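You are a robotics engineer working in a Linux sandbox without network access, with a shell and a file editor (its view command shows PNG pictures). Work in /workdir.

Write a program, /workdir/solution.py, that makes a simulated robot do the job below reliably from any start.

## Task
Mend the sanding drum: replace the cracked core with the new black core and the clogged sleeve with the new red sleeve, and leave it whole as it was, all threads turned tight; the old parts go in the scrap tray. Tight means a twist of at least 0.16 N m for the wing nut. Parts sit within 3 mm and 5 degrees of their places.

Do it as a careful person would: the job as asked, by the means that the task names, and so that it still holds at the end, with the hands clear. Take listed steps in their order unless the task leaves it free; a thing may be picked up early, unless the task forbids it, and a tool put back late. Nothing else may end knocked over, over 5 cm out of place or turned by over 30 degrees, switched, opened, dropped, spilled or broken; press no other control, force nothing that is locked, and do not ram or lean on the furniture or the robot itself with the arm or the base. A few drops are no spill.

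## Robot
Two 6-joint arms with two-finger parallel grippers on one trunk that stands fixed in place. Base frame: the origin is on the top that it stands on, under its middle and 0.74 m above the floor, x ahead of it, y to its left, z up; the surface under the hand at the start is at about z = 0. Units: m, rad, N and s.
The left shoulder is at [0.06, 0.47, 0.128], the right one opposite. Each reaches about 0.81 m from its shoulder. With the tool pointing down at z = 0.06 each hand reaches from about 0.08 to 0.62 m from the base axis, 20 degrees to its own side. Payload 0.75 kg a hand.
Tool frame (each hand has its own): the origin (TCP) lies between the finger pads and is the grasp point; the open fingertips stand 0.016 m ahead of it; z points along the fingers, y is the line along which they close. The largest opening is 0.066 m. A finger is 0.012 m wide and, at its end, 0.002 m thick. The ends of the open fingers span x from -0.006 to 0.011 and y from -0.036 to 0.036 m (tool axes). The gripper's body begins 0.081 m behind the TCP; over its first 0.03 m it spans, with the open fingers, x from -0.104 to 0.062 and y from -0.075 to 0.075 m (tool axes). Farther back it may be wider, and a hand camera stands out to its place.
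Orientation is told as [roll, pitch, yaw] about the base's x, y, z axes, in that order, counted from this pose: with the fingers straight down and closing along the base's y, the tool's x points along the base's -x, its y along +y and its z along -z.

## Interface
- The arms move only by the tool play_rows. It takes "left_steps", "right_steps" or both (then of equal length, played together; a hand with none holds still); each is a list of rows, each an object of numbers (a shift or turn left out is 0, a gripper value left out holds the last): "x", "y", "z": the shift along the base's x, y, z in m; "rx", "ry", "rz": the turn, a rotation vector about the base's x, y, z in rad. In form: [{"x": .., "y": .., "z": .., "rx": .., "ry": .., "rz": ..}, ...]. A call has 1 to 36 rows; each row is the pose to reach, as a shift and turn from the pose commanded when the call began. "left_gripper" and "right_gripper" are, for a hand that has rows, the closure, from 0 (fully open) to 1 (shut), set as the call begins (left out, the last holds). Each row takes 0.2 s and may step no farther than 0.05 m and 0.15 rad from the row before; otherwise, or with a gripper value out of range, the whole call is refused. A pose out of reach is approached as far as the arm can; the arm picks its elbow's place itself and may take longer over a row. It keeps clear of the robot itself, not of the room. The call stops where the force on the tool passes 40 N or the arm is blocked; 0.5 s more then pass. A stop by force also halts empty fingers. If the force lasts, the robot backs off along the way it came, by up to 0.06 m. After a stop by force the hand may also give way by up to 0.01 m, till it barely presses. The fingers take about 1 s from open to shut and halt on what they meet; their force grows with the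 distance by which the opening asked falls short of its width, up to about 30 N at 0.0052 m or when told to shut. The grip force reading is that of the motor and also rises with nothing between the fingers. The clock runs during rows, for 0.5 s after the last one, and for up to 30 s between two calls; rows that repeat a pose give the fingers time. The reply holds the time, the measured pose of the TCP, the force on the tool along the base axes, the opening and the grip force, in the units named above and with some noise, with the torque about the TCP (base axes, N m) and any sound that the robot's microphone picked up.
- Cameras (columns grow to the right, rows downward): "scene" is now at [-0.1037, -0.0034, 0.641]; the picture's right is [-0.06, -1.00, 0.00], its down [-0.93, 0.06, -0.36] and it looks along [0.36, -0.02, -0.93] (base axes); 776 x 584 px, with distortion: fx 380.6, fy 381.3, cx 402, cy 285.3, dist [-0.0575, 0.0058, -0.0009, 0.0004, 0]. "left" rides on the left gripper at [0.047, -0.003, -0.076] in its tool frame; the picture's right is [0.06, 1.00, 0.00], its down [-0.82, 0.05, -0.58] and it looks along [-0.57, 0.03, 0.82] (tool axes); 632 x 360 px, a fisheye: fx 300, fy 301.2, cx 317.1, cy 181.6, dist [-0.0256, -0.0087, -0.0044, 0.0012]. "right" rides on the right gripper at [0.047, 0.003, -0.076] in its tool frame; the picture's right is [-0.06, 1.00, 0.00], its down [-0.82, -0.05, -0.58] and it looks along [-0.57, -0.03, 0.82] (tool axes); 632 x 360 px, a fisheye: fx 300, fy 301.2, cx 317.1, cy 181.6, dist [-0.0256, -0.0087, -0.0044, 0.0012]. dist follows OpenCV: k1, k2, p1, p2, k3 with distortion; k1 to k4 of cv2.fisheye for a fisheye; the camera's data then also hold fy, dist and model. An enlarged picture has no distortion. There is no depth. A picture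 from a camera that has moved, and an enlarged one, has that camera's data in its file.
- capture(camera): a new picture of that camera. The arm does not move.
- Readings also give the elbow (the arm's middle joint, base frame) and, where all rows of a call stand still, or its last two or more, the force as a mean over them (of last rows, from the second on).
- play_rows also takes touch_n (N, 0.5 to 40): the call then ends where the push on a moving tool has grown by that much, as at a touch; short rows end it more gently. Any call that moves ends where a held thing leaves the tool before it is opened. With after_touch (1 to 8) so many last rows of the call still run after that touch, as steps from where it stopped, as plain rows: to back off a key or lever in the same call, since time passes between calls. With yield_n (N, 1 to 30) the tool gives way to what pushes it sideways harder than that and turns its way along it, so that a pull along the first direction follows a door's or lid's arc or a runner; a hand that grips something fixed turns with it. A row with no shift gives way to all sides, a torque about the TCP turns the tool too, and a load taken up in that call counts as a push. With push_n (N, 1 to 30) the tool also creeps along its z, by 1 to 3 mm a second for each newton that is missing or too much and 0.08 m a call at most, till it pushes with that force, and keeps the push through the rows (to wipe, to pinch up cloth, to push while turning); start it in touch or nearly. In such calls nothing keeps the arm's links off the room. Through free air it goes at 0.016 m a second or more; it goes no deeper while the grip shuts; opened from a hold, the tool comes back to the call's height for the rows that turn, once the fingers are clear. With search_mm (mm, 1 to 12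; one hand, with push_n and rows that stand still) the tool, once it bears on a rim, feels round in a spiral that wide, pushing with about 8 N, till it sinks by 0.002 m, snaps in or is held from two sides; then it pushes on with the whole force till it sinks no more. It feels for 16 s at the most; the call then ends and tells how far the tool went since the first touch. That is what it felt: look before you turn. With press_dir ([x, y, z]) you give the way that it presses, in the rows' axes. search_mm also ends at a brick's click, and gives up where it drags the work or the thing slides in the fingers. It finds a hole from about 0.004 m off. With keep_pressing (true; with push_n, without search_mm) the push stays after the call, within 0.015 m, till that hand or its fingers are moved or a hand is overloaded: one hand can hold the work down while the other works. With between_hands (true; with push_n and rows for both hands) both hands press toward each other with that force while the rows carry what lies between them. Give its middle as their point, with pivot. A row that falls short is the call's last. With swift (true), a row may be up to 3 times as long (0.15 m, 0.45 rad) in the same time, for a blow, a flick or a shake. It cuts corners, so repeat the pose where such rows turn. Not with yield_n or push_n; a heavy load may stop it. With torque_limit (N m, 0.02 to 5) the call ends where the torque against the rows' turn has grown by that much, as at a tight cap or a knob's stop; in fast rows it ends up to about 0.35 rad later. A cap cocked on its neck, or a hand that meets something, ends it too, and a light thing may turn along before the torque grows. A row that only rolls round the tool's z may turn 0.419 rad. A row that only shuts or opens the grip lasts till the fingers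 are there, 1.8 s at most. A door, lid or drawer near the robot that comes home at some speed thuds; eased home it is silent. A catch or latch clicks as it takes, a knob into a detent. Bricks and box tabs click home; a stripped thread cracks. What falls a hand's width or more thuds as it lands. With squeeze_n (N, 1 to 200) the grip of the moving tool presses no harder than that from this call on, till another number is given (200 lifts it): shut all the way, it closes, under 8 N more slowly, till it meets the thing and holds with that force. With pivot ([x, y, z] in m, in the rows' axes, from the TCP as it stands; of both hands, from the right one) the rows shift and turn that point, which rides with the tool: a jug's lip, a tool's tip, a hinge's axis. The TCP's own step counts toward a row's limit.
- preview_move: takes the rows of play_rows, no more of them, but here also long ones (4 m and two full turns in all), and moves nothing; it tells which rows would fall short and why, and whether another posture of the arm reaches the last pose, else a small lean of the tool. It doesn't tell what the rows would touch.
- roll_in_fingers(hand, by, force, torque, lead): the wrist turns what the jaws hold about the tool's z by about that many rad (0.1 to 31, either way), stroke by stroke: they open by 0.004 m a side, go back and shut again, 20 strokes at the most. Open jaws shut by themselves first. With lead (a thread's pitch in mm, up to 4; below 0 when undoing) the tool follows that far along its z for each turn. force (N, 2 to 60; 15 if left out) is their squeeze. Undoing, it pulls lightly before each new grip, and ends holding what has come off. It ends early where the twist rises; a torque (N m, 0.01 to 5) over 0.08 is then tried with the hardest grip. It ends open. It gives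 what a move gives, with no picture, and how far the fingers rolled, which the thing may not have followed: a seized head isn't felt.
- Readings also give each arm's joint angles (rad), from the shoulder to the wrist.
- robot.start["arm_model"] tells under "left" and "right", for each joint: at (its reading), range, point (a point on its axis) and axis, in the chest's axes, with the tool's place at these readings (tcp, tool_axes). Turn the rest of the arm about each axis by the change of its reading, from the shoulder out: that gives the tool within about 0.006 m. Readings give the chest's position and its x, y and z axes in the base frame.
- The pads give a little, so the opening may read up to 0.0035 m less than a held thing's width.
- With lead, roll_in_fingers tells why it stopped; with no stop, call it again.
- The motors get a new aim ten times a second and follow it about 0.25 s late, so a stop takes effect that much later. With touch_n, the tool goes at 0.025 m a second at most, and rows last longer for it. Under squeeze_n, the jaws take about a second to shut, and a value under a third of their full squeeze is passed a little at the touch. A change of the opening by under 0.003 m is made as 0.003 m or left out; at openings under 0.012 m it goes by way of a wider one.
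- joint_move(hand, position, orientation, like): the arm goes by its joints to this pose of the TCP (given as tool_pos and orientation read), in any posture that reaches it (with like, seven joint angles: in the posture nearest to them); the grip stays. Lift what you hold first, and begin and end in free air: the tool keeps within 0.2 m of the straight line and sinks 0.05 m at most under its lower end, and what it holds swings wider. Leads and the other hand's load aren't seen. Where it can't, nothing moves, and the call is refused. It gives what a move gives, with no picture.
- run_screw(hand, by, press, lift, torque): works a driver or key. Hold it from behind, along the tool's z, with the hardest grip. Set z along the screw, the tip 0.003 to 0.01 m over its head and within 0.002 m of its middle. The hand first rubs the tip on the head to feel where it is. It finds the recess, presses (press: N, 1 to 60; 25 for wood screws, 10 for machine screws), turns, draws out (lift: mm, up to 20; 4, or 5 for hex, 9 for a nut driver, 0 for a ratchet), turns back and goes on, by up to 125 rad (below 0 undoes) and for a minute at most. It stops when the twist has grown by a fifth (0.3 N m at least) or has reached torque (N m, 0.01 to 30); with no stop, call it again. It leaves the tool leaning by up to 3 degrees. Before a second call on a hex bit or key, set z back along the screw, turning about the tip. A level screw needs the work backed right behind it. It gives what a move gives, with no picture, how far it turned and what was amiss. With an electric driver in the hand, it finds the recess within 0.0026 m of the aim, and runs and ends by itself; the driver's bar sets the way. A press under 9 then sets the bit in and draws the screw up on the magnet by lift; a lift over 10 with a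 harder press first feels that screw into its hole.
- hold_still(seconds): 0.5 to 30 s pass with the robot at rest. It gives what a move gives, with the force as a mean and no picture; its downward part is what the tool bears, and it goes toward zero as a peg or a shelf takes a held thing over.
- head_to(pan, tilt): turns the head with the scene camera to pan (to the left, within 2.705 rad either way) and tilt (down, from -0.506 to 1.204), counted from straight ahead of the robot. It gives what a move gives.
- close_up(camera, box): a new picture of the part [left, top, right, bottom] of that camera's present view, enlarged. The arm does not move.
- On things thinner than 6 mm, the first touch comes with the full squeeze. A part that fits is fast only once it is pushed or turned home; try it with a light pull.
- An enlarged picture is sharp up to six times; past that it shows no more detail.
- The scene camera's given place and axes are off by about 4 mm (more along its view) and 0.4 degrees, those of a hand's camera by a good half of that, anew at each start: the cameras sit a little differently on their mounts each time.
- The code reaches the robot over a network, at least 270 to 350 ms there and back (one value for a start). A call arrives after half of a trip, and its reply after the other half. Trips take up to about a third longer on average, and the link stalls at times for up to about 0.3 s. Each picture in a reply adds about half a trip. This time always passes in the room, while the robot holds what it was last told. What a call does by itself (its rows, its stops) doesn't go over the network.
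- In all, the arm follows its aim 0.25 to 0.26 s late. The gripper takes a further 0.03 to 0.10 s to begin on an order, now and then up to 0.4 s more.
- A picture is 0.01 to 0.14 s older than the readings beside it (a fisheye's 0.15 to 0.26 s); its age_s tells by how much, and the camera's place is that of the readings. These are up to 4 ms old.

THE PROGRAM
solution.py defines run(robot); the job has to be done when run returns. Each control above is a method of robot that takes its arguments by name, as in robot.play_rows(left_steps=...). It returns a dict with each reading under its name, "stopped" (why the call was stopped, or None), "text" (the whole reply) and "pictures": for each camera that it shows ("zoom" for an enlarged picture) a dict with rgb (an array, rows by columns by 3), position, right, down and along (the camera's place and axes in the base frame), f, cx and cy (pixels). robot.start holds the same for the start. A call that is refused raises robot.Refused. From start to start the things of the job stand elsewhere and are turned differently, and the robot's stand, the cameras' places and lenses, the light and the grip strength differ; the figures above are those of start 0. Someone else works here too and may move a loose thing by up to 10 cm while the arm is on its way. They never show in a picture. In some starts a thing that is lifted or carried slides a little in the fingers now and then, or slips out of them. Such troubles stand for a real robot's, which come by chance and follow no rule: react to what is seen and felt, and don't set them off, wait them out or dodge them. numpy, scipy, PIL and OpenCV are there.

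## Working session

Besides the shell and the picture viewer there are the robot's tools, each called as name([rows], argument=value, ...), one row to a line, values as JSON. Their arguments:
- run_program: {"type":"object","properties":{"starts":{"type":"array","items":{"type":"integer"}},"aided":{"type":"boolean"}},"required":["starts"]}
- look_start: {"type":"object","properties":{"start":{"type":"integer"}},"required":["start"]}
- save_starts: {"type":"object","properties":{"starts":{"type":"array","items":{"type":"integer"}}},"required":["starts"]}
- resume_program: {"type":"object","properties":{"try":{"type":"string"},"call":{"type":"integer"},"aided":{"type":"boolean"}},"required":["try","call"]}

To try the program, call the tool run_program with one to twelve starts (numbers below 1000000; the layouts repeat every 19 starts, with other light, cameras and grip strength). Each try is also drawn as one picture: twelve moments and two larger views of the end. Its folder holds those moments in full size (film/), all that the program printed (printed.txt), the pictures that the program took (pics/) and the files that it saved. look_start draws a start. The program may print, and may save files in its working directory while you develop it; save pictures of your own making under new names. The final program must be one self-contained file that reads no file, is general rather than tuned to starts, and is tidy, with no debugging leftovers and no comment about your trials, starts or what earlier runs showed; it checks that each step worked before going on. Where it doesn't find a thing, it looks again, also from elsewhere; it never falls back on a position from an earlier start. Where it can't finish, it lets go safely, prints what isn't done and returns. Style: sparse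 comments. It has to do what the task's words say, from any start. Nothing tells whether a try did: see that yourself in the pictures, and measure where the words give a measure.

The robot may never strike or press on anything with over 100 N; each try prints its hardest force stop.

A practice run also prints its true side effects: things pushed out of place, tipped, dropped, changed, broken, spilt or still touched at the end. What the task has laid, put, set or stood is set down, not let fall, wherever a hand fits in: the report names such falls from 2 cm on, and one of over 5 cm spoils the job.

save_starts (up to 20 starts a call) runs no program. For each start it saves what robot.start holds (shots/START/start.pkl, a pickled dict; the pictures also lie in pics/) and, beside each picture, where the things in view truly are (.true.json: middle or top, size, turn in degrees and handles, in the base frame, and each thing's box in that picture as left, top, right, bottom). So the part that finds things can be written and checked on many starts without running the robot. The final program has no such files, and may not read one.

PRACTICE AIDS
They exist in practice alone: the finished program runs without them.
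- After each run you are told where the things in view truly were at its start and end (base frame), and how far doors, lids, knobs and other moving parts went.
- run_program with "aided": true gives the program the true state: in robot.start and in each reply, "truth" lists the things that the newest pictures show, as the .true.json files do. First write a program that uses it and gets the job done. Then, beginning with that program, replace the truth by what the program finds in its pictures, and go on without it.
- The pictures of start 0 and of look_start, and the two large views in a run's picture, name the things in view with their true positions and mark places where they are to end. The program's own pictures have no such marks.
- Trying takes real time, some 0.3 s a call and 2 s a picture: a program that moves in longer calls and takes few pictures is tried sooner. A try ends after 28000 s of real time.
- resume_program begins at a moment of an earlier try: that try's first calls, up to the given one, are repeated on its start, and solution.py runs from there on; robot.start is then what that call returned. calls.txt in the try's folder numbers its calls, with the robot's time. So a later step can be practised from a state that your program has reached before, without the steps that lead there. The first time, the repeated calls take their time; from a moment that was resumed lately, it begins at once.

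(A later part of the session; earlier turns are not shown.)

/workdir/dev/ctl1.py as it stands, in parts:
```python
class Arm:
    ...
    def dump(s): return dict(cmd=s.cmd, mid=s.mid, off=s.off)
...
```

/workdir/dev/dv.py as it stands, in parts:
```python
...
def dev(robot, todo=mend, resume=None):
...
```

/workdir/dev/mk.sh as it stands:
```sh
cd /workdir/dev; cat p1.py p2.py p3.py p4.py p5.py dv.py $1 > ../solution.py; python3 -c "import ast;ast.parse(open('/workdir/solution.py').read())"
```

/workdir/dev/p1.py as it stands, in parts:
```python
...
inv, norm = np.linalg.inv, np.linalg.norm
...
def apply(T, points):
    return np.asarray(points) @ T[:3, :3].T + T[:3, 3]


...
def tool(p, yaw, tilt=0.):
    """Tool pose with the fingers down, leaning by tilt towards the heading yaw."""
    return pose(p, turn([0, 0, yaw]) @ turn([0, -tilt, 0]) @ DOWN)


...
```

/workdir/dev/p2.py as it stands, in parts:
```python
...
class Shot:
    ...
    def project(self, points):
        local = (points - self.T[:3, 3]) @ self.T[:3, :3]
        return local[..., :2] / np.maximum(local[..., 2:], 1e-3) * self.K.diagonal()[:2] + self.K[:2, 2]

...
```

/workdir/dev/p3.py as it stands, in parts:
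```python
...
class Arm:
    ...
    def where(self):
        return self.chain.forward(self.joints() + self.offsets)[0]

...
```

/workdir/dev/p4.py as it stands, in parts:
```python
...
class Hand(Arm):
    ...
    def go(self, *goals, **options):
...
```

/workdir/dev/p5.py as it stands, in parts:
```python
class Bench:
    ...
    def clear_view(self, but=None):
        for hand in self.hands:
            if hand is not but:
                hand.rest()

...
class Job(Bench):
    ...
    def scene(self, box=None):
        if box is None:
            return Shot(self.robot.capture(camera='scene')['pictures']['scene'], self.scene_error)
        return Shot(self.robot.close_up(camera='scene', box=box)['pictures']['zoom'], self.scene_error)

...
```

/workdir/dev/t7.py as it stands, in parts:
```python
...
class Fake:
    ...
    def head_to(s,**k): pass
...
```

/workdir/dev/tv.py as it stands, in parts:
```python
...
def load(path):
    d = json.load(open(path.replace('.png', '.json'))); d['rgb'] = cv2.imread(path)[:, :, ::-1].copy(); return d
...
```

run_program(starts=[81,82,83,84,85,86,87,88,89,90,91,92], aided=true)

```text
start 81: the program ran to its end; ended at 817 s after 387 calls; force stops 0; side effects: none; picture: runs/041_start81/film.png
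truly, at the start (base frame, m): guide wheel middle [0.25, 0.04, 0.068], turned -90.0 degrees; black core middle [0.203, 0.162, 0.025], turned -24.0 degrees; red sleeve middle [0.352, 0.354, 0.025], turned 63.0 degrees; clamp washer middle [0.25, 0.04, 0.13], turned -90.0 degrees; wing nut middle [0.25, 0.04, 0.149], turned -90.0 degrees; clogged sleeve middle [0.25, 0.04, 0.099], turned -90.0 degrees; scrap tray top [0.178, -0.221, 0.004], turned -114.0 degrees; scrap tray middle [0.178, -0.221, 0.018], turned -114.0 degrees; leaflet middle [0.459, -0.08, 0.133], turned -81.0 degrees
truly, at the end (base frame, m): guide wheel middle [0.25, 0.04, 0.068], turned -90.0 degrees; black core middle [0.25, 0.041, 0.099], turned 17.0 degrees; red sleeve middle [0.25, 0.041, 0.099], turned 4.0 degrees; clamp washer middle [0.25, 0.04, 0.13], turned -89.0 degrees; wing nut middle [0.25, 0.04, 0.149], turned -151.0 degrees; cracked core middle [0.163, -0.254, 0.029], turned -97.0 degrees; clogged sleeve middle [0.194, -0.187, 0.029], turned -82.0 degrees; scrap tray top [0.178, -0.22, 0.004], turned -114.0 degrees; oil can middle [0.58, 0.57, 0.093], turned -60.0 degrees; scrap tray middle [0.178, -0.22, 0.018], turned -114.0 degrees
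mended 387 813s

start 82: the program ran to its end; ended at 778 s after 374 calls; force stops 0; side effects: none; picture: runs/041_start82/film.png
truly, at the start (base frame, m): guide wheel middle [0.25, -0.06, 0.068], turned -90.0 degrees; black core middle [0.344, -0.062, 0.025], turned 26.0 degrees; red sleeve middle [0.16, 0.272, 0.025], turned -118.0 degrees; clamp washer middle [0.25, -0.06, 0.13], turned -90.0 degrees; wing nut middle [0.25, -0.06, 0.149], turned -90.0 degrees; clogged sleeve middle [0.25, -0.06, 0.099], turned -90.0 degrees; scrap tray top [0.326, -0.33, 0.004], turned -82.0 degrees; scrap tray middle [0.326, -0.33, 0.018], turned -82.0 degrees; leaflet middle [0.561, 0.006, 0.133], turned -90.0 degrees
truly, at the end (base frame, m): guide wheel middle [0.25, -0.06, 0.068], turned -90.0 degrees; black core middle [0.25, -0.06, 0.099], turned 79.0 degrees; red sleeve middle [0.251, -0.061, 0.099], turned -126.0 degrees; clamp washer middle [0.25, -0.06, 0.13], turned -100.0 degrees; wing nut middle [0.25, -0.06, 0.149], turned 155.0 degrees; cracked core middle [0.332, -0.367, 0.029], turned 140.0 degrees; clogged sleeve middle [0.321, -0.296, 0.029], turned -94.0 degrees; scrap tray top [0.326, -0.33, 0.004], turned -82.0 degrees; scrap tray middle [0.326, -0.33, 0.018], turned -82.0 degrees; oil can middle [0.58, 0.47, 0.093], turned -60.0 degrees
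mended 374 774s

start 83: the program ran to its end; ended at 839 s after 387 calls; force stops 0; side effects: none; picture: runs/041_start83/film.png
truly, at the start (base frame, m): guide wheel middle [0.25, 0.09, 0.068], turned -90.0 degrees; black core middle [0.321, 0.333, 0.025], turned -32.0 degrees; red sleeve middle [0.227, 0.25, 0.025], turned -161.0 degrees; clamp washer middle [0.25, 0.09, 0.13], turned -90.0 degrees; wing nut middle [0.25, 0.09, 0.149], turned -90.0 degrees; clogged sleeve middle [0.25, 0.09, 0.099], turned -90.0 degrees; scrap tray top [0.114, -0.188, 0.004], turned -118.0 degrees; leaflet middle [0.533, 0.208, 0.133], turned -80.0 degrees
truly, at the end (base frame, m): guide wheel middle [0.25, 0.089, 0.068], turned -90.0 degrees; black core middle [0.25, 0.089, 0.099], turned -52.0 degrees; red sleeve middle [0.25, 0.089, 0.099], turned -157.0 degrees; clamp washer middle [0.25, 0.09, 0.13], turned -90.0 degrees; wing nut middle [0.25, 0.09, 0.149], turned -152.0 degrees; cracked core middle [0.096, -0.224, 0.029], turned -94.0 degrees; clogged sleeve middle [0.131, -0.155, 0.029], turned -99.0 degrees; scrap tray top [0.114, -0.185, 0.004], turned -118.0 degrees; oil can middle [0.58, 0.62, 0.093], turned -60.0 degrees; leaflet middle [0.533, 0.208, 0.133], turned -80.0 degrees
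mended 387 834s

start 84: the program ran to its end; ended at 768 s after 378 calls; force stops 0; side effects: none; picture: runs/041_start84/film.png
truly, at the start (base frame, m): guide wheel middle [0.3, -0.06, 0.068], turned -90.0 degrees; black core middle [0.135, 0.053, 0.025], turned -164.0 degrees; red sleeve middle [0.277, 0.085, 0.025], turned 94.0 degrees; clamp washer middle [0.3, -0.06, 0.13], turned -90.0 degrees; wing nut middle [0.3, -0.06, 0.149], turned -90.0 degrees; clogged sleeve middle [0.3, -0.06, 0.099], turned -90.0 degrees; scrap tray top [0.356, -0.344, 0.004], turned -118.0 degrees; scrap tray middle [0.356, -0.344, 0.018], turned -118.0 degrees; oil can middle [0.63, 0.47, 0.093], turned -60.0 degrees; leaflet middle [0.542, 0.044, 0.133], turned -89.0 degrees
truly, at the end (base frame, m): guide wheel middle [0.3, -0.061, 0.068], turned -90.0 degrees; black core middle [0.3, -0.061, 0.099], turned 144.0 degrees; red sleeve middle [0.3, -0.061, 0.099], turned 88.0 degrees; clamp washer middle [0.3, -0.06, 0.13], turned -90.0 degrees; wing nut middle [0.3, -0.06, 0.149], turned -23.0 degrees; cracked core middle [0.34, -0.376, 0.029], turned -102.0 degrees; clogged sleeve middle [0.373, -0.311, 0.029], turned -108.0 degrees; scrap tray top [0.356, -0.344, 0.004], turned -118.0 degrees; scrap tray middle [0.356, -0.344, 0.018], turned -118.0 degrees; oil can middle [0.63, 0.47, 0.093], turned -60.0 degrees
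mended 378 765s

start 85: the program ran to its end; ended at 827 s after 383 calls; force stops 0; side effects: none; picture: runs/041_start85/film.png
truly, at the start (base frame, m): guide wheel middle [0.25, 0.04, 0.068], turned -90.0 degrees; black core middle [0.131, -0.012, 0.025], turned 65.0 degrees; red sleeve middle [0.299, 0.209, 0.025], turned -87.0 degrees; clamp washer middle [0.25, 0.04, 0.13], turned -90.0 degrees; wing nut middle [0.25, 0.04, 0.149], turned -90.0 degrees; clogged sleeve middle [0.25, 0.04, 0.099], turned -90.0 degrees; scrap tray top [0.224, -0.226, 0.004], turned -85.0 degrees; leaflet middle [0.5, 0.057, 0.133], turned -84.0 degrees; scrap tray middle [0.224, -0.226, 0.018], turned -85.0 degrees
truly, at the end (base frame, m): guide wheel middle [0.25, 0.04, 0.068], turned -90.0 degrees; black core middle [0.25, 0.039, 0.099], turned -16.0 degrees; red sleeve middle [0.25, 0.039, 0.099], turned -106.0 degrees; clamp washer middle [0.25, 0.04, 0.13], turned -20.0 degrees; wing nut middle [0.25, 0.04, 0.149], turned -149.0 degrees; cracked core middle [0.227, -0.261, 0.029], turned -80.0 degrees; clogged sleeve middle [0.223, -0.185, 0.029], turned -71.0 degrees; scrap tray top [0.226, -0.224, 0.004], turned -85.0 degrees; scrap tray middle [0.226, -0.224, 0.018], turned -85.0 degrees; oil can middle [0.58, 0.57, 0.093], turned -60.0 degrees
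Trying again: the washer is not where it was.
mended 383 822s

start 86: the program ran to its end; ended at 899 s after 440 calls; force stops 0; side effects: none; picture: runs/041_start86/film.png
truly, at the start (base frame, m): guide wheel middle [0.3, 0.04, 0.068], turned -90.0 degrees; black core middle [0.247, 0.283, 0.025], turned 170.0 degrees; red sleeve middle [0.294, 0.157, 0.025], turned -171.0 degrees; clamp washer middle [0.3, 0.04, 0.13], turned -90.0 degrees; wing nut middle [0.3, 0.04, 0.149], turned -90.0 degrees; clogged sleeve middle [0.3, 0.04, 0.099], turned -90.0 degrees; scrap tray top [0.174, -0.149, 0.004], turned -79.0 degrees; leaflet middle [0.482, -0.077, 0.133], turned -89.0 degrees
truly, at the end (base frame, m): guide wheel middle [0.3, 0.04, 0.068], turned -90.0 degrees; black core middle [0.3, 0.04, 0.099], turned 110.0 degrees; red sleeve middle [0.299, 0.04, 0.099], turned 178.0 degrees; clamp washer middle [0.3, 0.04, 0.13], turned -89.0 degrees; wing nut middle [0.3, 0.04, 0.149], turned 120.0 degrees; cracked core middle [0.183, -0.185, 0.029], turned -46.0 degrees; clogged sleeve middle [0.167, -0.113, 0.029], turned -150.0 degrees; scrap tray top [0.174, -0.148, 0.004], turned -79.0 degrees
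Trying again: the red sleeve is not where it was.
Trying again: the washer has left the fingers.
mended 440 895s

start 87: the program ran to its end; ended at 806 s after 386 calls; force stops 0; side effects: none; picture: runs/041_start87/film.png
truly, at the start (base frame, m): guide wheel middle [0.25, -0.06, 0.068], turned -90.0 degrees; black core middle [0.252, 0.289, 0.025], turned -172.0 degrees; red sleeve middle [0.208, 0.192, 0.025], turned -150.0 degrees; clamp washer middle [0.25, -0.06, 0.13], turned -90.0 degrees; wing nut middle [0.25, -0.06, 0.149], turned -90.0 degrees; clogged sleeve middle [0.25, -0.06, 0.099], turned -90.0 degrees; scrap tray top [0.187, -0.239, 0.004], turned -79.0 degrees; leaflet middle [0.446, -0.009, 0.133], turned -100.0 degrees; scrap tray middle [0.187, -0.239, 0.018], turned -79.0 degrees
truly, at the end (base frame, m): guide wheel middle [0.251, -0.06, 0.068], turned -91.0 degrees; black core middle [0.25, -0.06, 0.099], turned 175.0 degrees; red sleeve middle [0.251, -0.061, 0.099], turned -158.0 degrees; clamp washer middle [0.25, -0.06, 0.13], turned -33.0 degrees; wing nut middle [0.25, -0.06, 0.149], turned -175.0 degrees; cracked core middle [0.195, -0.274, 0.029], turned -115.0 degrees; clogged sleeve middle [0.181, -0.201, 0.029], turned -104.0 degrees; scrap tray top [0.187, -0.239, 0.004], turned -79.0 degrees; scrap tray middle [0.187, -0.239, 0.018], turned -79.0 degrees; oil can middle [0.58, 0.47, 0.093], turned -60.0 degrees
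mended 386 802s

start 88: the program ran to its end; ended at 755 s after 376 calls; force stops 0; side effects: none; picture: runs/041_start88/film.png
truly, at the start (base frame, m): guide wheel middle [0.3, 0.04, 0.068], turned -90.0 degrees; black core middle [0.194, 0.11, 0.025], turned 25.0 degrees; red sleeve middle [0.363, 0.177, 0.025], turned 21.0 degrees; clamp washer middle [0.3, 0.04, 0.13], turned -90.0 degrees; wing nut middle [0.3, 0.04, 0.149], turned -90.0 degrees; clogged sleeve middle [0.3, 0.04, 0.099], turned -90.0 degrees; scrap tray top [0.257, -0.167, 0.004], turned -86.0 degrees; scrap tray middle [0.257, -0.167, 0.018], turned -86.0 degrees; leaflet middle [0.548, 0.064, 0.133], turned -85.0 degrees
truly, at the end (base frame, m): guide wheel middle [0.3, 0.04, 0.068], turned -89.0 degrees; black core middle [0.3, 0.04, 0.099], turned 61.0 degrees; red sleeve middle [0.3, 0.04, 0.099], turned 19.0 degrees; clamp washer middle [0.3, 0.04, 0.13], turned -91.0 degrees; wing nut middle [0.3, 0.04, 0.149], turned 29.0 degrees; cracked core middle [0.259, -0.204, 0.029], turned -87.0 degrees; clogged sleeve middle [0.255, -0.13, 0.029], turned -93.0 degrees; scrap tray top [0.258, -0.165, 0.004], turned -86.0 degrees; scrap tray middle [0.258, -0.165, 0.018], turned -86.0 degrees; oil can middle [0.63, 0.57, 0.093], turned -60.0 degrees
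mended 376 752s

start 89: the program ran to its end; ended at 765 s after 382 calls; force stops 0; side effects: none; picture: runs/041_start89/film.png
truly, at the start (base frame, m): guide wheel middle [0.3, -0.01, 0.068], turned -90.0 degrees; black core middle [0.327, 0.171, 0.025], turned 15.0 degrees; red sleeve middle [0.162, 0.253, 0.025], turned 60.0 degrees; clamp washer middle [0.3, -0.01, 0.13], turned -90.0 degrees; wing nut middle [0.3, -0.01, 0.149], turned -90.0 degrees; clogged sleeve middle [0.3, -0.01, 0.099], turned -90.0 degrees; scrap tray top [0.169, -0.286, 0.004], turned -51.0 degrees; scrap tray middle [0.169, -0.286, 0.018], turned -51.0 degrees; leaflet middle [0.597, -0.002, 0.133], turned -85.0 degrees
truly, at the end (base frame, m): guide wheel middle [0.3, -0.011, 0.068], turned -90.0 degrees; black core middle [0.3, -0.01, 0.099], turned -1.0 degrees; red sleeve middle [0.299, -0.01, 0.099], turned 60.0 degrees; clamp washer middle [0.3, -0.01, 0.13], turned -176.0 degrees; wing nut middle [0.3, -0.01, 0.149], turned -115.0 degrees; cracked core middle [0.191, -0.314, 0.029], turned -175.0 degrees; clogged sleeve middle [0.15, -0.259, 0.029], turned -172.0 degrees; scrap tray top [0.169, -0.286, 0.004], turned -51.0 degrees; scrap tray middle [0.169, -0.286, 0.018], turned -51.0 degrees; oil can middle [0.63, 0.52, 0.093], turned -60.0 degrees
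mended 382 761s

start 90: the program ran to its end; ended at 852 s after 416 calls; force stops 0; side effects: none; picture: runs/041_start90/film.png
truly, at the start (base frame, m): guide wheel middle [0.3, 0.09, 0.068], turned -90.0 degrees; black core middle [0.15, 0.099, 0.025], turned -115.0 degrees; red sleeve middle [0.398, 0.204, 0.025], turned 17.0 degrees; clamp washer middle [0.3, 0.09, 0.13], turned -90.0 degrees; wing nut middle [0.3, 0.09, 0.149], turned -90.0 degrees; clogged sleeve middle [0.3, 0.09, 0.099], turned -90.0 degrees; scrap tray top [0.352, -0.141, 0.004], turned -103.0 degrees; scrap tray middle [0.352, -0.141, 0.018], turned -103.0 degrees; leaflet middle [0.585, 0.155, 0.133], turned -94.0 degrees
truly, at the end (base frame, m): guide wheel middle [0.3, 0.089, 0.068], turned -90.0 degrees; black core middle [0.3, 0.09, 0.099], turned -99.0 degrees; red sleeve middle [0.3, 0.09, 0.099], turned -56.0 degrees; clamp washer middle [0.3, 0.09, 0.13], turned -98.0 degrees; wing nut middle [0.3, 0.09, 0.149], turned 37.0 degrees; cracked core middle [0.343, -0.179, 0.029], turned -83.0 degrees; clogged sleeve middle [0.36, -0.11, 0.029], turned -106.0 degrees; scrap tray top [0.353, -0.14, 0.004], turned -103.0 degrees
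Trying again: the red sleeve is not where it was.
mended 416 848s

start 91: the program ran to its end; ended at 846 s after 407 calls; force stops 0; side effects: none; picture: runs/041_start91/film.png
truly, at the start (base frame, m): guide wheel middle [0.2, 0.09, 0.068], turned -90.0 degrees; black core middle [0.085, 0.151, 0.025], turned -11.0 degrees; red sleeve middle [0.102, 0.263, 0.025], turned 56.0 degrees; clamp washer middle [0.2, 0.09, 0.13], turned -90.0 degrees; wing nut middle [0.2, 0.09, 0.149], turned -90.0 degrees; cracked core middle [0.2, 0.09, 0.099], turned -90.0 degrees; clogged sleeve middle [0.2, 0.09, 0.099], turned -90.0 degrees; scrap tray top [0.141, -0.205, 0.004], turned -115.0 degrees; oil can middle [0.53, 0.62, 0.093], turned -60.0 degrees; leaflet middle [0.461, 0.185, 0.133], turned -74.0 degrees; scrap tray middle [0.141, -0.205, 0.018], turned -115.0 degrees
truly, at the end (base frame, m): guide wheel middle [0.2, 0.089, 0.068], turned -89.0 degrees; black core middle [0.2, 0.09, 0.099], turned 98.0 degrees; red sleeve middle [0.2, 0.09, 0.099], turned 66.0 degrees; clamp washer middle [0.2, 0.09, 0.13], turned -87.0 degrees; wing nut middle [0.2, 0.09, 0.149], turned 20.0 degrees; cracked core middle [0.128, -0.24, 0.026], turned -29.0 degrees; clogged sleeve middle [0.157, -0.17, 0.029], turned -96.0 degrees; scrap tray top [0.141, -0.205, 0.004], turned -115.0 degrees; oil can middle [0.53, 0.62, 0.093], turned -60.0 degrees; leaflet middle [0.461, 0.185, 0.133], turned -74.0 degrees; scrap tray middle [0.141, -0.205, 0.018], turned -115.0 degrees
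Trying again: the cracked core has left the fingers.
mended 407 842s

start 92: the program ran to its end; ended at 811 s after 386 calls; force stops 0; side effects: none; picture: runs/041_start92/film.png
truly, at the start (base frame, m): guide wheel middle [0.3, 0.09, 0.068], turned -90.0 degrees; black core middle [0.332, 0.208, 0.025], turned -118.0 degrees; red sleeve middle [0.04, 0.267, 0.025], turned 79.0 degrees; clamp washer middle [0.3, 0.09, 0.13], turned -90.0 degrees; wing nut middle [0.3, 0.09, 0.149], turned -90.0 degrees; clogged sleeve middle [0.3, 0.09, 0.099], turned -90.0 degrees; scrap tray top [0.338, -0.187, 0.004], turned -65.0 degrees; leaflet middle [0.566, 0.225, 0.133], turned -102.0 degrees; scrap tray middle [0.338, -0.187, 0.018], turned -65.0 degrees
truly, at the end (base frame, m): guide wheel middle [0.3, 0.09, 0.068], turned -89.0 degrees; black core middle [0.3, 0.089, 0.099], turned -133.0 degrees; red sleeve middle [0.3, 0.09, 0.099], turned 114.0 degrees; clamp washer middle [0.3, 0.09, 0.13], turned -90.0 degrees; wing nut middle [0.3, 0.09, 0.149], turned 32.0 degrees; cracked core middle [0.353, -0.222, 0.029], turned -46.0 degrees; clogged sleeve middle [0.326, -0.154, 0.029], turned -93.0 degrees; scrap tray top [0.339, -0.186, 0.004], turned -65.0 degrees; scrap tray middle [0.339, -0.186, 0.018], turned -65.0 degrees; leaflet middle [0.566, 0.225, 0.133], turned -102.0 degrees
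mended 386 807s
```

```bash
cd /workdir/dev; cat > tq.py <<'E'
import pickle, sys, glob, numpy as np
for d in sorted(glob.glob(f'/workdir/runs/{sys.argv[1]}_*')):
    log = pickle.load(open(d + '/log.pkl', 'rb'))
    k = [i for i, (n, name, kw, r) in enumerate(log) if 'torque grew' in (r.get('stopped') or '')]
    if not k: print(d[-8:], 'no stop'); continue
    i = k[-1]; side = 'left' if 'left_steps' in log[i][2] else 'right'
    free = [r[side + '_torque'][2] for n, name, kw, r in log[:i] if 'torque_limit' in kw][-4:]
    out = []
    for n, name, kw, r in log[i:i + 30]:
        if name != 'play_rows': break
        out.append(r[side + '_torque'][2])
        if out[-1] > .35: break
    print(d[-8:], len(k), 'free', free, 'then', out, 'maxF %.0f' % max(np.linalg.norm(r[s + '_force']) for *_, r in log for s in ('left', 'right') if s + '_force' in r))
E
python3 tq.py 041
```

```text
_start81 1 free [0.06, 0.08, 0.03, 0.05] then [0.07, 0.16, 0.2, 0.22, 0.27, 0.26, 0.3, 0.28, 0.27, 0.31, 0.29, 0.37] maxF 17
_start82 1 free [0.07, 0.04, 0.06, 0.07] then [0.04, 0.08, 0.22, 0.24, 0.24, 0.29, 0.27, 0.28, 0.28, 0.27, 0.27, 0.33, 0.32, 0.29, 0.28, 0.35, 0.3, 0.47] maxF 17
_start83 1 free [0.04, 0.06, 0.05, 0.04] then [0.04, 0.11, 0.19, 0.23, 0.19, 0.22, 0.22, 0.25, 0.29, 0.28, 0.29, 0.28, 0.29, 0.3, 0.34, 0.35, 0.38] maxF 18
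_start84 1 free [0.04, 0.09, 0.03, 0.07] then [0.03, 0.1, 0.15, 0.11, 0.19, 0.18, 0.15, 0.26, 0.24, 0.24, 0.3, 0.25, 0.28, 0.31, 0.32, 0.37] maxF 19
_start85 1 free [0.06, 0.06, 0.07, 0.08] then [0.05, 0.14, 0.23, 0.21, 0.28, 0.26, 0.26, 0.26, 0.29, 0.29, 0.35, 0.36] maxF 18
_start86 1 free [0.07, 0.06, 0.07, 0.04] then [0.0, 0.12, 0.21, 0.23, 0.32, 0.29, 0.31, 0.32, 0.34, 0.34, 0.3, 0.35, 0.35, 0.35, 0.41] maxF 19
_start87 1 free [0.07, 0.07, 0.02, 0.06] then [-0.02, 0.15, 0.21, 0.28, 0.3, 0.31, 0.27, 0.33, 0.28, 0.33, 0.39] maxF 18
_start88 1 free [0.05, 0.04, 0.05, 0.07] then [0.02, 0.14, 0.21, 0.28, 0.23, 0.26, 0.29, 0.3, 0.3, 0.28, 0.32, 0.35, 0.33, 0.34, 0.35, 0.34, 0.36] maxF 20
_start89 1 free [0.04, 0.02, 0.08, 0.04] then [-0.02, 0.09, 0.21, 0.3, 0.29, 0.3, 0.33, 0.34, 0.33, 0.34, 0.36] maxF 21
_start90 1 free [0.05, 0.07, 0.03, 0.05] then [0.03, 0.1, 0.21, 0.23, 0.24, 0.24, 0.28, 0.26, 0.28, 0.28, 0.32, 0.33, 0.36] maxF 19
_start91 1 free [0.06, 0.01, 0.04, 0.06] then [0.02, 0.11, 0.2, 0.2, 0.25, 0.28, 0.26, 0.26, 0.32, 0.28, 0.33, 0.34, 0.34, 0.3, 0.33, 0.33, 0.34, 0.37] maxF 17
_start92 1 free [0.07, 0.04, 0.06, 0.08] then [0.03, 0.13, 0.22, 0.24, 0.28, 0.23, 0.26, 0.27, 0.29, 0.28, 0.31, 0.32, 0.32, 0.33, 0.36] maxF 22
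```

View /workdir/runs/041_start86/film.png

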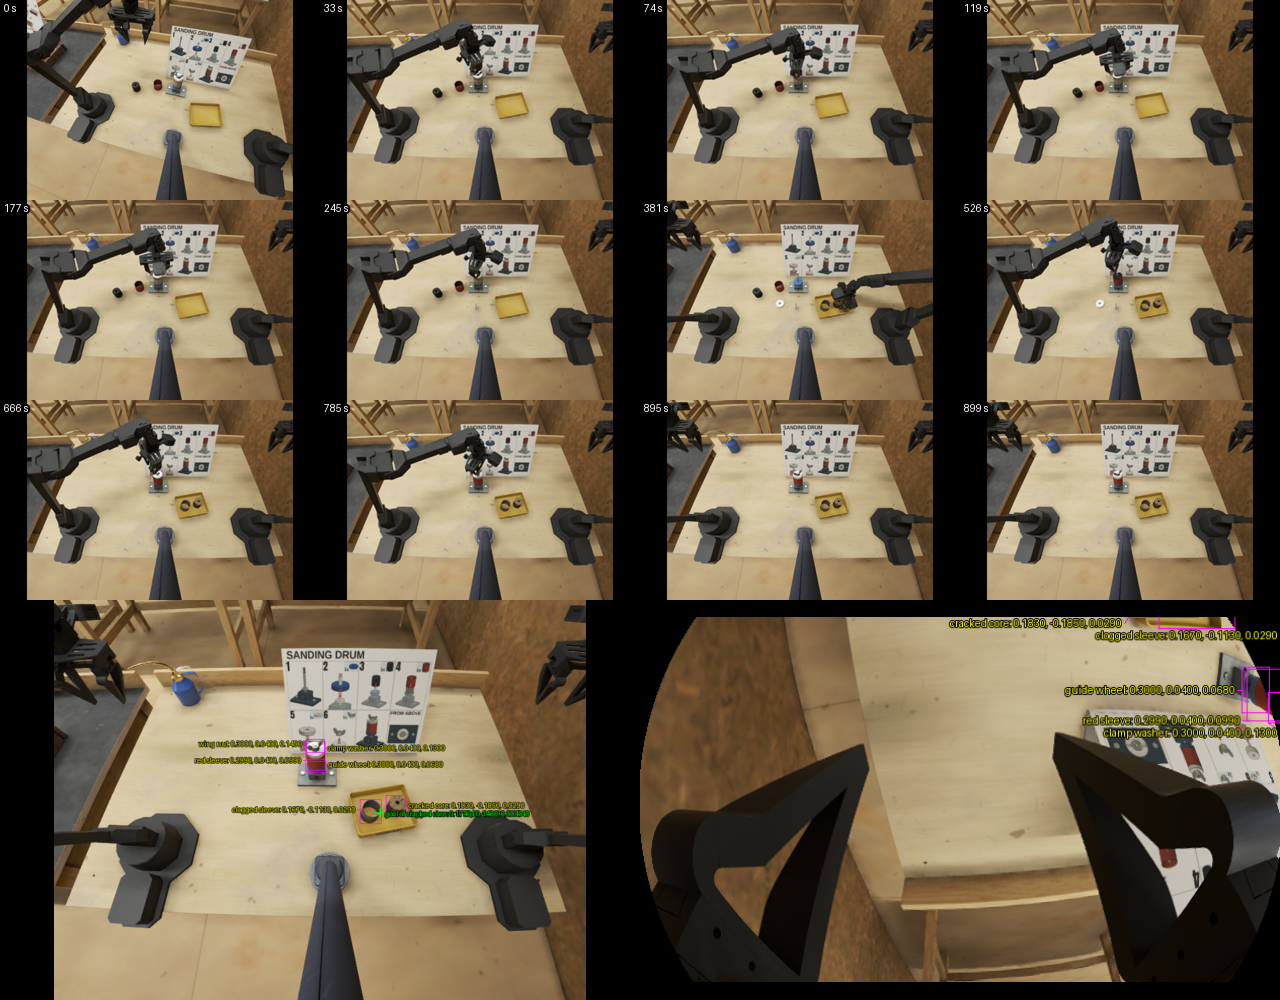

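```bash
cd /workdir/dev; sh mk.sh e16.py; echo "NDROP = 2" >> ../solution.py
```

```text
(no output)
```

run_program(starts=[93,94,95,96,97,98,99,100,101,102,103,104], aided=true)

```text
start 93: the program ran to its end; ended at 822 s after 413 calls; force stops 0; side effects: none; picture: runs/042_start93/film.png
truly, at the start (base frame, m): guide wheel middle [0.3, 0.09, 0.068], turned -90.0 degrees; black core middle [0.304, 0.226, 0.025], turned 105.0 degrees; red sleeve middle [0.094, 0.195, 0.025], turned -30.0 degrees; clamp washer middle [0.3, 0.09, 0.13], turned -90.0 degrees; wing nut middle [0.3, 0.09, 0.149], turned -90.0 degrees; clogged sleeve middle [0.3, 0.09, 0.099], turned -90.0 degrees; scrap tray top [0.219, -0.255, 0.004], turned -96.0 degrees; scrap tray middle [0.219, -0.255, 0.018], turned -96.0 degrees; leaflet middle [0.575, 0.08, 0.133], turned -82.0 degrees
truly, at the end (base frame, m): guide wheel middle [0.301, 0.09, 0.068], turned -90.0 degrees; black core middle [0.3, 0.09, 0.099], turned 91.0 degrees; red sleeve middle [0.3, 0.091, 0.099], turned -8.0 degrees; clamp washer middle [0.3, 0.089, 0.13], turned -90.0 degrees; wing nut middle [0.3, 0.09, 0.149], turned 33.0 degrees; cracked core middle [0.217, -0.293, 0.029], turned -66.0 degrees; clogged sleeve middle [0.227, -0.215, 0.029], turned -86.0 degrees; scrap tray top [0.221, -0.252, 0.004], turned -96.0 degrees; scrap tray middle [0.221, -0.252, 0.018], turned -96.0 degrees
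DROP wing nut [303  91 174]
Trying again: the wing nut has left the fingers.
DROP red sleeve [302  91 149]
Trying again: the red sleeve has left the fingers.
mended 413 818s

start 94: the program ran to its end; ended at 885 s after 424 calls; force stops 0; side effects: none; picture: runs/042_start94/film.png
truly, at the start (base frame, m): guide wheel middle [0.3, 0.09, 0.068], turned -90.0 degrees; black core middle [0.219, 0.196, 0.025], turned 176.0 degrees; red sleeve middle [0.308, 0.283, 0.025], turned 82.0 degrees; clamp washer middle [0.3, 0.09, 0.13], turned -90.0 degrees; wing nut middle [0.3, 0.09, 0.149], turned -90.0 degrees; clogged sleeve middle [0.3, 0.09, 0.099], turned -90.0 degrees; scrap tray top [0.272, -0.207, 0.004], turned -79.0 degrees; scrap tray middle [0.272, -0.207, 0.018], turned -79.0 degrees; leaflet middle [0.553, -0.02, 0.133], turned -81.0 degrees
truly, at the end (base frame, m): guide wheel middle [0.3, 0.089, 0.068], turned -91.0 degrees; black core middle [0.3, 0.09, 0.099], turned -126.0 degrees; red sleeve middle [0.3, 0.09, 0.099], turned 52.0 degrees; clamp washer middle [0.3, 0.089, 0.13], turned -90.0 degrees; wing nut middle [0.3, 0.09, 0.149], turned -146.0 degrees; cracked core middle [0.279, -0.243, 0.029], turned -71.0 degrees; clogged sleeve middle [0.268, -0.171, 0.029], turned -102.0 degrees; scrap tray top [0.274, -0.205, 0.004], turned -80.0 degrees; scrap tray middle [0.274, -0.205, 0.018], turned -80.0 degrees
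DROP wing nut [278  94 182]
Trying again: the wing nut has left the fingers.
Trying again: the red sleeve has moved.
Trying again: the red sleeve has moved.
DROP wing nut [ 85 122 165]
Trying again: the wing nut has left the fingers.
mended 424 881s

start 95: the program ran to its end; ended at 537 s after 263 calls; force stops 0; side effects: none; picture: runs/042_start95/film.png
truly, at the start (base frame, m): guide wheel middle [0.2, -0.01, 0.068], turned -90.0 degrees; black core middle [0.18, 0.303, 0.025], turned 166.0 degrees; red sleeve middle [0.007, 0.253, 0.025], turned -158.0 degrees; clamp washer middle [0.2, -0.01, 0.13], turned -90.0 degrees; wing nut middle [0.2, -0.01, 0.149], turned -90.0 degrees; clogged sleeve middle [0.2, -0.01, 0.099], turned -90.0 degrees; scrap tray top [0.161, -0.278, 0.004], turned -99.0 degrees; scrap tray middle [0.161, -0.278, 0.018], turned -99.0 degrees; oil can middle [0.53, 0.52, 0.093], turned -60.0 degrees; leaflet middle [0.416, -0.065, 0.133], turned -84.0 degrees
truly, at the end (base frame, m): guide wheel middle [0.2, -0.011, 0.068], turned -91.0 degrees; black core middle [0.201, -0.01, 0.099], turned 72.0 degrees; red sleeve middle [0.201, -0.01, 0.099], turned 159.0 degrees; clamp washer middle [0.234, -0.063, 0.016], turned -42.0 degrees; wing nut middle [0.095, -0.108, 0.012], turned 124.0 degrees; cracked core middle [0.154, -0.313, 0.029], turned -121.0 degrees; clogged sleeve middle [0.165, -0.246, 0.029], turned -112.0 degrees; scrap tray top [0.161, -0.278, 0.004], turned -99.0 degrees; oil can middle [0.53, 0.52, 0.093], turned -60.0 degrees; scrap tray middle [0.161, -0.278, 0.018], turned -99.0 degrees
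DROP wing nut [198 -15 171]
Trying again: the wing nut has left the fingers.
DROP washer [232 -66 184]
Trying again: the washer has left the fingers.
TROUBLE 262 put on the washer no hand can get at the washer

start 96: the program ran to its end; ended at 1091 s after 532 calls; force stops 0; side effects: none; picture: runs/042_start96/film.png
truly, at the start (base frame, m): guide wheel middle [0.3, 0.09, 0.068], turned -90.0 degrees; black core middle [0.197, 0.394, 0.025], turned 142.0 degrees; red sleeve middle [0.212, 0.269, 0.025], turned 114.0 degrees; clamp washer middle [0.3, 0.09, 0.13], turned -90.0 degrees; wing nut middle [0.3, 0.09, 0.149], turned -90.0 degrees; clogged sleeve middle [0.3, 0.09, 0.099], turned -90.0 degrees; scrap tray top [0.167, -0.215, 0.004], turned -93.0 degrees; scrap tray middle [0.167, -0.215, 0.018], turned -93.0 degrees
truly, at the end (base frame, m): guide wheel middle [0.3, 0.09, 0.068], turned -90.0 degrees; black core middle [0.3, 0.09, 0.099], turned 159.0 degrees; red sleeve middle [0.301, 0.089, 0.099], turned 110.0 degrees; clamp washer middle [0.3, 0.09, 0.13], turned -90.0 degrees; wing nut middle [0.3, 0.09, 0.149], turned -147.0 degrees; cracked core middle [0.164, -0.252, 0.029], turned -93.0 degrees; clogged sleeve middle [0.169, -0.178, 0.029], turned -73.0 degrees; scrap tray top [0.168, -0.213, 0.004], turned -93.0 degrees; scrap tray middle [0.168, -0.213, 0.018], turned -93.0 degrees
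Trying again: the washer has left the fingers.
DROP black core [289 119 171]
Trying again: the black core has left the fingers.
DROP wing nut [225  81 182]
Trying again: the wing nut has left the fingers.
mended 532 1086s

start 97: the program ran to its end; ended at 735 s after 366 calls; force stops 0; side effects: none; picture: runs/042_start97/film.png
truly, at the start (base frame, m): guide wheel middle [0.3, 0.09, 0.068], turned -90.0 degrees; black core middle [0.406, 0.124, 0.025], turned -120.0 degrees; red sleeve middle [0.32, 0.251, 0.025], turned -37.0 degrees; clamp washer middle [0.3, 0.09, 0.13], turned -90.0 degrees; wing nut middle [0.3, 0.09, 0.149], turned -90.0 degrees; clogged sleeve middle [0.3, 0.09, 0.099], turned -90.0 degrees; scrap tray top [0.368, -0.098, 0.004], turned -62.0 degrees; leaflet middle [0.622, 0.151, 0.133], turned -89.0 degrees; scrap tray middle [0.368, -0.098, 0.018], turned -62.0 degrees
truly, at the end (base frame, m): guide wheel middle [0.3, 0.09, 0.068], turned -90.0 degrees; black core middle [0.3, 0.09, 0.099], turned -162.0 degrees; red sleeve middle [0.3, 0.091, 0.099], turned -55.0 degrees; clamp washer middle [0.3, 0.089, 0.13], turned -75.0 degrees; wing nut middle [0.247, 0.101, 0.012], turned 63.0 degrees; cracked core middle [0.385, -0.132, 0.029], turned -41.0 degrees; clogged sleeve middle [0.355, -0.068, 0.029], turned 179.0 degrees; scrap tray top [0.369, -0.098, 0.004], turned -62.0 degrees
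DROP wing nut [169  88  57]
Trying again: the wing nut has left the fingers.
Trying again: there is no room for the clogged sleeve.
Trying again: the clogged sleeve is not where it was.
DROP wing nut [199  84 184]
Trying again: the wing nut has left the fingers.
TROUBLE 364 put on the wing nut no hand can get at the wing nut

start 98: the program ran to its end; ended at 911 s after 413 calls; force stops 0; side effects: none; picture: runs/042_start98/film.png
truly, at the start (base frame, m): guide wheel middle [0.15, 0.09, 0.068], turned -90.0 degrees; black core middle [0.201, 0.234, 0.025], turned -144.0 degrees; red sleeve middle [0.046, 0.127, 0.025], turned 147.0 degrees; clamp washer middle [0.15, 0.09, 0.13], turned -90.0 degrees; wing nut middle [0.15, 0.09, 0.149], turned -90.0 degrees; clogged sleeve middle [0.15, 0.09, 0.099], turned -90.0 degrees; scrap tray top [0.186, -0.256, 0.004], turned -60.0 degrees; leaflet middle [0.434, 0.216, 0.133], turned -84.0 degrees; oil can middle [0.48, 0.62, 0.093], turned -60.0 degrees; scrap tray middle [0.186, -0.256, 0.018], turned -60.0 degrees
truly, at the end (base frame, m): guide wheel middle [0.151, 0.09, 0.068], turned -91.0 degrees; black core middle [0.15, 0.09, 0.099], turned -163.0 degrees; red sleeve middle [0.151, 0.09, 0.099], turned -98.0 degrees; clamp washer middle [0.15, 0.089, 0.13], turned -90.0 degrees; wing nut middle [0.15, 0.09, 0.149], turned 13.0 degrees; cracked core middle [0.205, -0.289, 0.029], turned -64.0 degrees; clogged sleeve middle [0.169, -0.221, 0.029], turned 22.0 degrees; scrap tray top [0.187, -0.254, 0.004], turned -60.0 degrees; oil can middle [0.48, 0.62, 0.093], turned -60.0 degrees; leaflet middle [0.434, 0.216, 0.133], turned -84.0 degrees; scrap tray middle [0.187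, -0.254, 0.018], turned -60.0 degrees
DROP wing nut [271 110  55]
Trying again: the wing nut has left the fingers.
DROP clogged sleeve [160 -38 170]
Trying again: the clogged sleeve has left the fingers.
mended 413 906s

start 99: the program ran to its end; ended at 1034 s after 555 calls; force stops 0; side effects: none; picture: runs/042_start99/film.png
truly, at the start (base frame, m): guide wheel middle [0.2, 0.09, 0.068], turned -90.0 degrees; black core middle [0.005, 0.248, 0.025], turned 39.0 degrees; red sleeve middle [0.092, 0.104, 0.025], turned 59.0 degrees; clamp washer middle [0.2, 0.09, 0.13], turned -90.0 degrees; wing nut middle [0.2, 0.09, 0.149], turned -90.0 degrees; clogged sleeve middle [0.2, 0.09, 0.099], turned -90.0 degrees; scrap tray top [0.259, -0.258, 0.004], turned -93.0 degrees; leaflet middle [0.411, 0.222, 0.133], turned -82.0 degrees; scrap tray middle [0.259, -0.258, 0.018], turned -93.0 degrees
truly, at the end (base frame, m): guide wheel middle [0.2, 0.089, 0.068], turned -89.0 degrees; black core middle [0.199, 0.09, 0.099], turned -105.0 degrees; red sleeve middle [0.199, 0.09, 0.099], turned -153.0 degrees; clamp washer middle [0.2, 0.09, 0.13], turned -85.0 degrees; wing nut middle [0.2, 0.09, 0.149], turned 24.0 degrees; cracked core middle [0.26, -0.294, 0.029], turned -83.0 degrees; clogged sleeve middle [0.261, -0.222, 0.029], turned -40.0 degrees; scrap tray top [0.26, -0.256, 0.004], turned -93.0 degrees; leaflet middle [0.411, 0.222, 0.133], turned -82.0 degrees; scrap tray middle [0.26, -0.256, 0.018], turned -93.0 degrees; oil can middle [0.53, 0.62, 0.093], turned -60.0 degrees
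DROP clogged sleeve [221  17 170]
Trying again: the clogged sleeve has left the fingers.
DROP black core [  3 246 126]
Trying again: the black core has left the fingers.
mended 555 1030s

start 100: the program ran to its end; ended at 549 s after 282 calls; force stops 0; side effects: none; picture: runs/042_start100/film.png
truly, at the start (base frame, m): guide wheel middle [0.25, 0.04, 0.068], turned -90.0 degrees; black core middle [0.203, 0.162, 0.025], turned -24.0 degrees; red sleeve middle [0.352, 0.354, 0.025], turned 63.0 degrees; clamp washer middle [0.25, 0.04, 0.13], turned -90.0 degrees; wing nut middle [0.25, 0.04, 0.149], turned -90.0 degrees; clogged sleeve middle [0.25, 0.04, 0.099], turned -90.0 degrees; scrap tray top [0.178, -0.221, 0.004], turned -114.0 degrees; leaflet middle [0.459, -0.08, 0.133], turned -81.0 degrees; scrap tray middle [0.178, -0.221, 0.018], turned -114.0 degrees
truly, at the end (base frame, m): guide wheel middle [0.25, 0.039, 0.068], turned -90.0 degrees; black core middle [0.25, 0.04, 0.099], turned -40.0 degrees; red sleeve middle [0.25, 0.04, 0.099], turned 3.0 degrees; clamp washer middle [0.249, 0.04, 0.13], turned -91.0 degrees; wing nut middle [0.195, 0.062, 0.012], turned 66.0 degrees; cracked core middle [0.164, -0.255, 0.029], turned -82.0 degrees; clogged sleeve middle [0.192, -0.192, 0.029], turned -95.0 degrees; scrap tray top [0.178, -0.22, 0.004], turned -115.0 degrees; oil can middle [0.58, 0.57, 0.093], turned -60.0 degrees; scrap tray middle [0.178, -0.22, 0.018], turned -115.0 degrees
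DROP wing nut [202  63 186]
Trying again: the wing nut has left the fingers.
TROUBLE 281 put on the wing nut no hand can get at the wing nut

start 101: the program ran to its end; ended at 824 s after 399 calls; force stops 0; side effects: none; picture: runs/042_start101/film.png
truly, at the start (base frame, m): guide wheel middle [0.25, -0.06, 0.068], turned -90.0 degrees; black core middle [0.344, -0.062, 0.025], turned 26.0 degrees; red sleeve middle [0.16, 0.272, 0.025], turned -118.0 degrees; clamp washer middle [0.25, -0.06, 0.13], turned -90.0 degrees; wing nut middle [0.25, -0.06, 0.149], turned -90.0 degrees; clogged sleeve middle [0.25, -0.06, 0.099], turned -90.0 degrees; scrap tray top [0.326, -0.33, 0.004], turned -82.0 degrees; scrap tray middle [0.326, -0.33, 0.018], turned -82.0 degrees; leaflet middle [0.561, 0.006, 0.133], turned -90.0 degrees
truly, at the end (base frame, m): guide wheel middle [0.25, -0.06, 0.068], turned -89.0 degrees; black core middle [0.25, -0.06, 0.099], turned 83.0 degrees; red sleeve middle [0.25, -0.061, 0.099], turned -126.0 degrees; clamp washer middle [0.25, -0.06, 0.13], turned -75.0 degrees; wing nut middle [0.25, -0.06, 0.149], turned 161.0 degrees; cracked core middle [0.331, -0.365, 0.029], turned -71.0 degrees; clogged sleeve middle [0.32, -0.294, 0.029], turned 153.0 degrees; scrap tray top [0.326, -0.33, 0.004], turned -82.0 degrees; scrap tray middle [0.326, -0.33, 0.018], turned -82.0 degrees; oil can middle [0.58, 0.47, 0.093], turned -60.0 degrees
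DROP wing nut [130 -90  49]
Trying again: the wing nut has left the fingers.
DROP wing nut [126 -87  97]
Trying again: the wing nut has left the fingers.
mended 399 820s

start 102: the program ran to its end; ended at 983 s after 472 calls; force stops 0; side effects: none; picture: runs/042_start102/film.png
truly, at the start (base frame, m): guide wheel middle [0.25, 0.09, 0.068], turned -90.0 degrees; black core middle [0.321, 0.333, 0.025], turned -32.0 degrees; red sleeve middle [0.227, 0.25, 0.025], turned -161.0 degrees; clamp washer middle [0.25, 0.09, 0.13], turned -90.0 degrees; wing nut middle [0.25, 0.09, 0.149], turned -90.0 degrees; clogged sleeve middle [0.25, 0.09, 0.099], turned -90.0 degrees; scrap tray top [0.114, -0.188, 0.004], turned -118.0 degrees; leaflet middle [0.533, 0.208, 0.133], turned -80.0 degrees
truly, at the end (base frame, m): guide wheel middle [0.25, 0.09, 0.068], turned -90.0 degrees; black core middle [0.25, 0.09, 0.099], turned -52.0 degrees; red sleeve middle [0.25, 0.09, 0.099], turned -98.0 degrees; clamp washer middle [0.25, 0.09, 0.13], turned -99.0 degrees; wing nut middle [0.25, 0.09, 0.149], turned 29.0 degrees; cracked core middle [0.096, -0.221, 0.029], turned -96.0 degrees; clogged sleeve middle [0.133, -0.153, 0.029], turned -98.0 degrees; scrap tray top [0.114, -0.187, 0.004], turned -118.0 degrees; leaflet middle [0.533, 0.208, 0.133], turned -80.0 degrees; oil can middle [0.58, 0.62, 0.093], turned -60.0 degrees
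DROP washer [332 189 187]
Trying again: the washer has left the fingers.
DROP red sleeve [253 114 171]
Trying again: the red sleeve has left the fingers.
Trying again: the wing nut is not where it was.
mended 472 979s

start 103: the program ran to its end; ended at 965 s after 485 calls; force stops 0; side effects: none; picture: runs/042_start103/film.png
truly, at the start (base frame, m): guide wheel middle [0.3, -0.06, 0.068], turned -90.0 degrees; black core middle [0.135, 0.053, 0.025], turned -164.0 degrees; red sleeve middle [0.277, 0.085, 0.025], turned 94.0 degrees; clamp washer middle [0.3, -0.06, 0.13], turned -90.0 degrees; wing nut middle [0.3, -0.06, 0.149], turned -90.0 degrees; clogged sleeve middle [0.3, -0.06, 0.099], turned -90.0 degrees; scrap tray top [0.356, -0.344, 0.004], turned -118.0 degrees; scrap tray middle [0.356, -0.344, 0.018], turned -118.0 degrees; oil can middle [0.63, 0.47, 0.093], turned -60.0 degrees; leaflet middle [0.542, 0.044, 0.133], turned -89.0 degrees
truly, at the end (base frame, m): guide wheel middle [0.3, -0.06, 0.068], turned -92.0 degrees; red sleeve middle [0.3, -0.059, 0.099], turned 87.0 degrees; clamp washer middle [0.3, -0.06, 0.13], turned -90.0 degrees; wing nut middle [0.3, -0.06, 0.149], turned 153.0 degrees; cracked core middle [0.339, -0.375, 0.029], turned -117.0 degrees; clogged sleeve middle [0.372, -0.314, 0.029], turned -109.0 degrees; scrap tray top [0.356, -0.344, 0.004], turned -118.0 degrees; scrap tray middle [0.356, -0.344, 0.018], turned -118.0 degrees; oil can middle [0.63, 0.47, 0.093], turned -60.0 degrees
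DROP black core [301 -59 168]
Trying again: the black core has left the fingers.
DROP washer [ 190 -170   59]
Trying again: the washer has left the fingers.
mended 485 961s

start 104: the program ran to its end; ended at 660 s after 333 calls; force stops 0; side effects: none; picture: runs/042_start104/film.png
truly, at the start (base frame, m): guide wheel middle [0.25, 0.04, 0.068], turned -90.0 degrees; black core middle [0.131, -0.012, 0.025], turned 65.0 degrees; red sleeve middle [0.299, 0.209, 0.025], turned -87.0 degrees; clamp washer middle [0.25, 0.04, 0.13], turned -90.0 degrees; wing nut middle [0.25, 0.04, 0.149], turned -90.0 degrees; clogged sleeve middle [0.25, 0.04, 0.099], turned -90.0 degrees; scrap tray top [0.224, -0.226, 0.004], turned -85.0 degrees; leaflet middle [0.5, 0.057, 0.133], turned -84.0 degrees; scrap tray middle [0.224, -0.226, 0.018], turned -85.0 degrees
truly, at the end (base frame, m): guide wheel middle [0.25, 0.04, 0.068], turned -88.0 degrees; black core middle [0.25, 0.04, 0.099], turned -14.0 degrees; red sleeve middle [0.251, 0.039, 0.099], turned -102.0 degrees; clamp washer middle [0.25, 0.04, 0.13], turned -67.0 degrees; wing nut middle [0.298, -0.039, 0.009], turned 79.0 degrees; cracked core middle [0.228, -0.261, 0.029], turned -84.0 degrees; clogged sleeve middle [0.222, -0.189, 0.029], turned -100.0 degrees; scrap tray top [0.224, -0.226, 0.004], turned -85.0 degrees; scrap tray middle [0.224, -0.226, 0.018], turned -85.0 degrees; oil can middle [0.58, 0.57, 0.093], turned -60.0 degrees
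DROP wing nut [251  40 177]
Trying again: the wing nut has left the fingers.
DROP washer [254  31 167]
Trying again: the washer has left the fingers.
TROUBLE 332 put on the wing nut no hand can get at the wing nut
```

```bash
cd /workdir/dev; cat > e18.py <<'E'
def todo(job, b):
    job.clear_view()
    L, R = job.hands
    out = []
    b.head_to(pan=0.3, tilt=0.6)
    for yaw, tilt in ((0, 0), (np.pi / 2, 0), (-np.pi / 2, 0), (-2.6, 0)):
        L.go(tool([.28, .22, .33], yaw - .0, tilt))
        shot = job.scene(); c = shot.project(apply(L.where(), [0, 0, -.07]))
        s = job.scene([int(c[0] - 120), int(c[1] - 120), int(c[0] + 120), int(c[1] + 120)])
        out.append((s.image.astype(np.uint8), s.K, s.T, L.where()))
    pickle.dump(out, open('hand.pkl', 'wb'))
def run(robot):
    dev(robot, todo)
E
sh mk.sh e18.py
```

```text
(no output)
```

run_program(starts=[2], aided=true)

```text
start 2: the program ran to its end; ended at 22 s after 12 calls; force stops 0; side effects: none; picture: runs/043_start2/film.png
truly, at the start (base frame, m): guide wheel middle [0.3, 0.09, 0.068], turned -90.0 degrees; black core middle [0.406, 0.124, 0.025], turned -120.0 degrees; red sleeve middle [0.32, 0.251, 0.025], turned -37.0 degrees; clamp washer middle [0.3, 0.09, 0.13], turned -90.0 degrees; wing nut middle [0.3, 0.09, 0.149], turned -90.0 degrees; clogged sleeve middle [0.3, 0.09, 0.099], turned -90.0 degrees; scrap tray top [0.368, -0.099, 0.004], turned -62.0 degrees; scrap tray middle [0.368, -0.099, 0.018], turned -62.0 degrees; leaflet middle [0.622, 0.151, 0.133], turned -89.0 degrees
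truly, at the end (base frame, m): guide wheel middle [0.3, 0.09, 0.068], turned -90.0 degrees; black core middle [0.406, 0.124, 0.025], turned -120.0 degrees; red sleeve middle [0.32, 0.251, 0.025], turned -37.0 degrees; clamp washer middle [0.3, 0.09, 0.13], turned -90.0 degrees; wing nut middle [0.3, 0.09, 0.149], turned -90.0 degrees; clogged sleeve middle [0.3, 0.09, 0.099], turned -90.0 degrees; scrap tray top [0.368, -0.099, 0.004], turned -62.0 degrees; leaflet middle [0.622, 0.151, 0.133], turned -89.0 degrees
FAIL 11 Mishap('the left arm was stopped')
```

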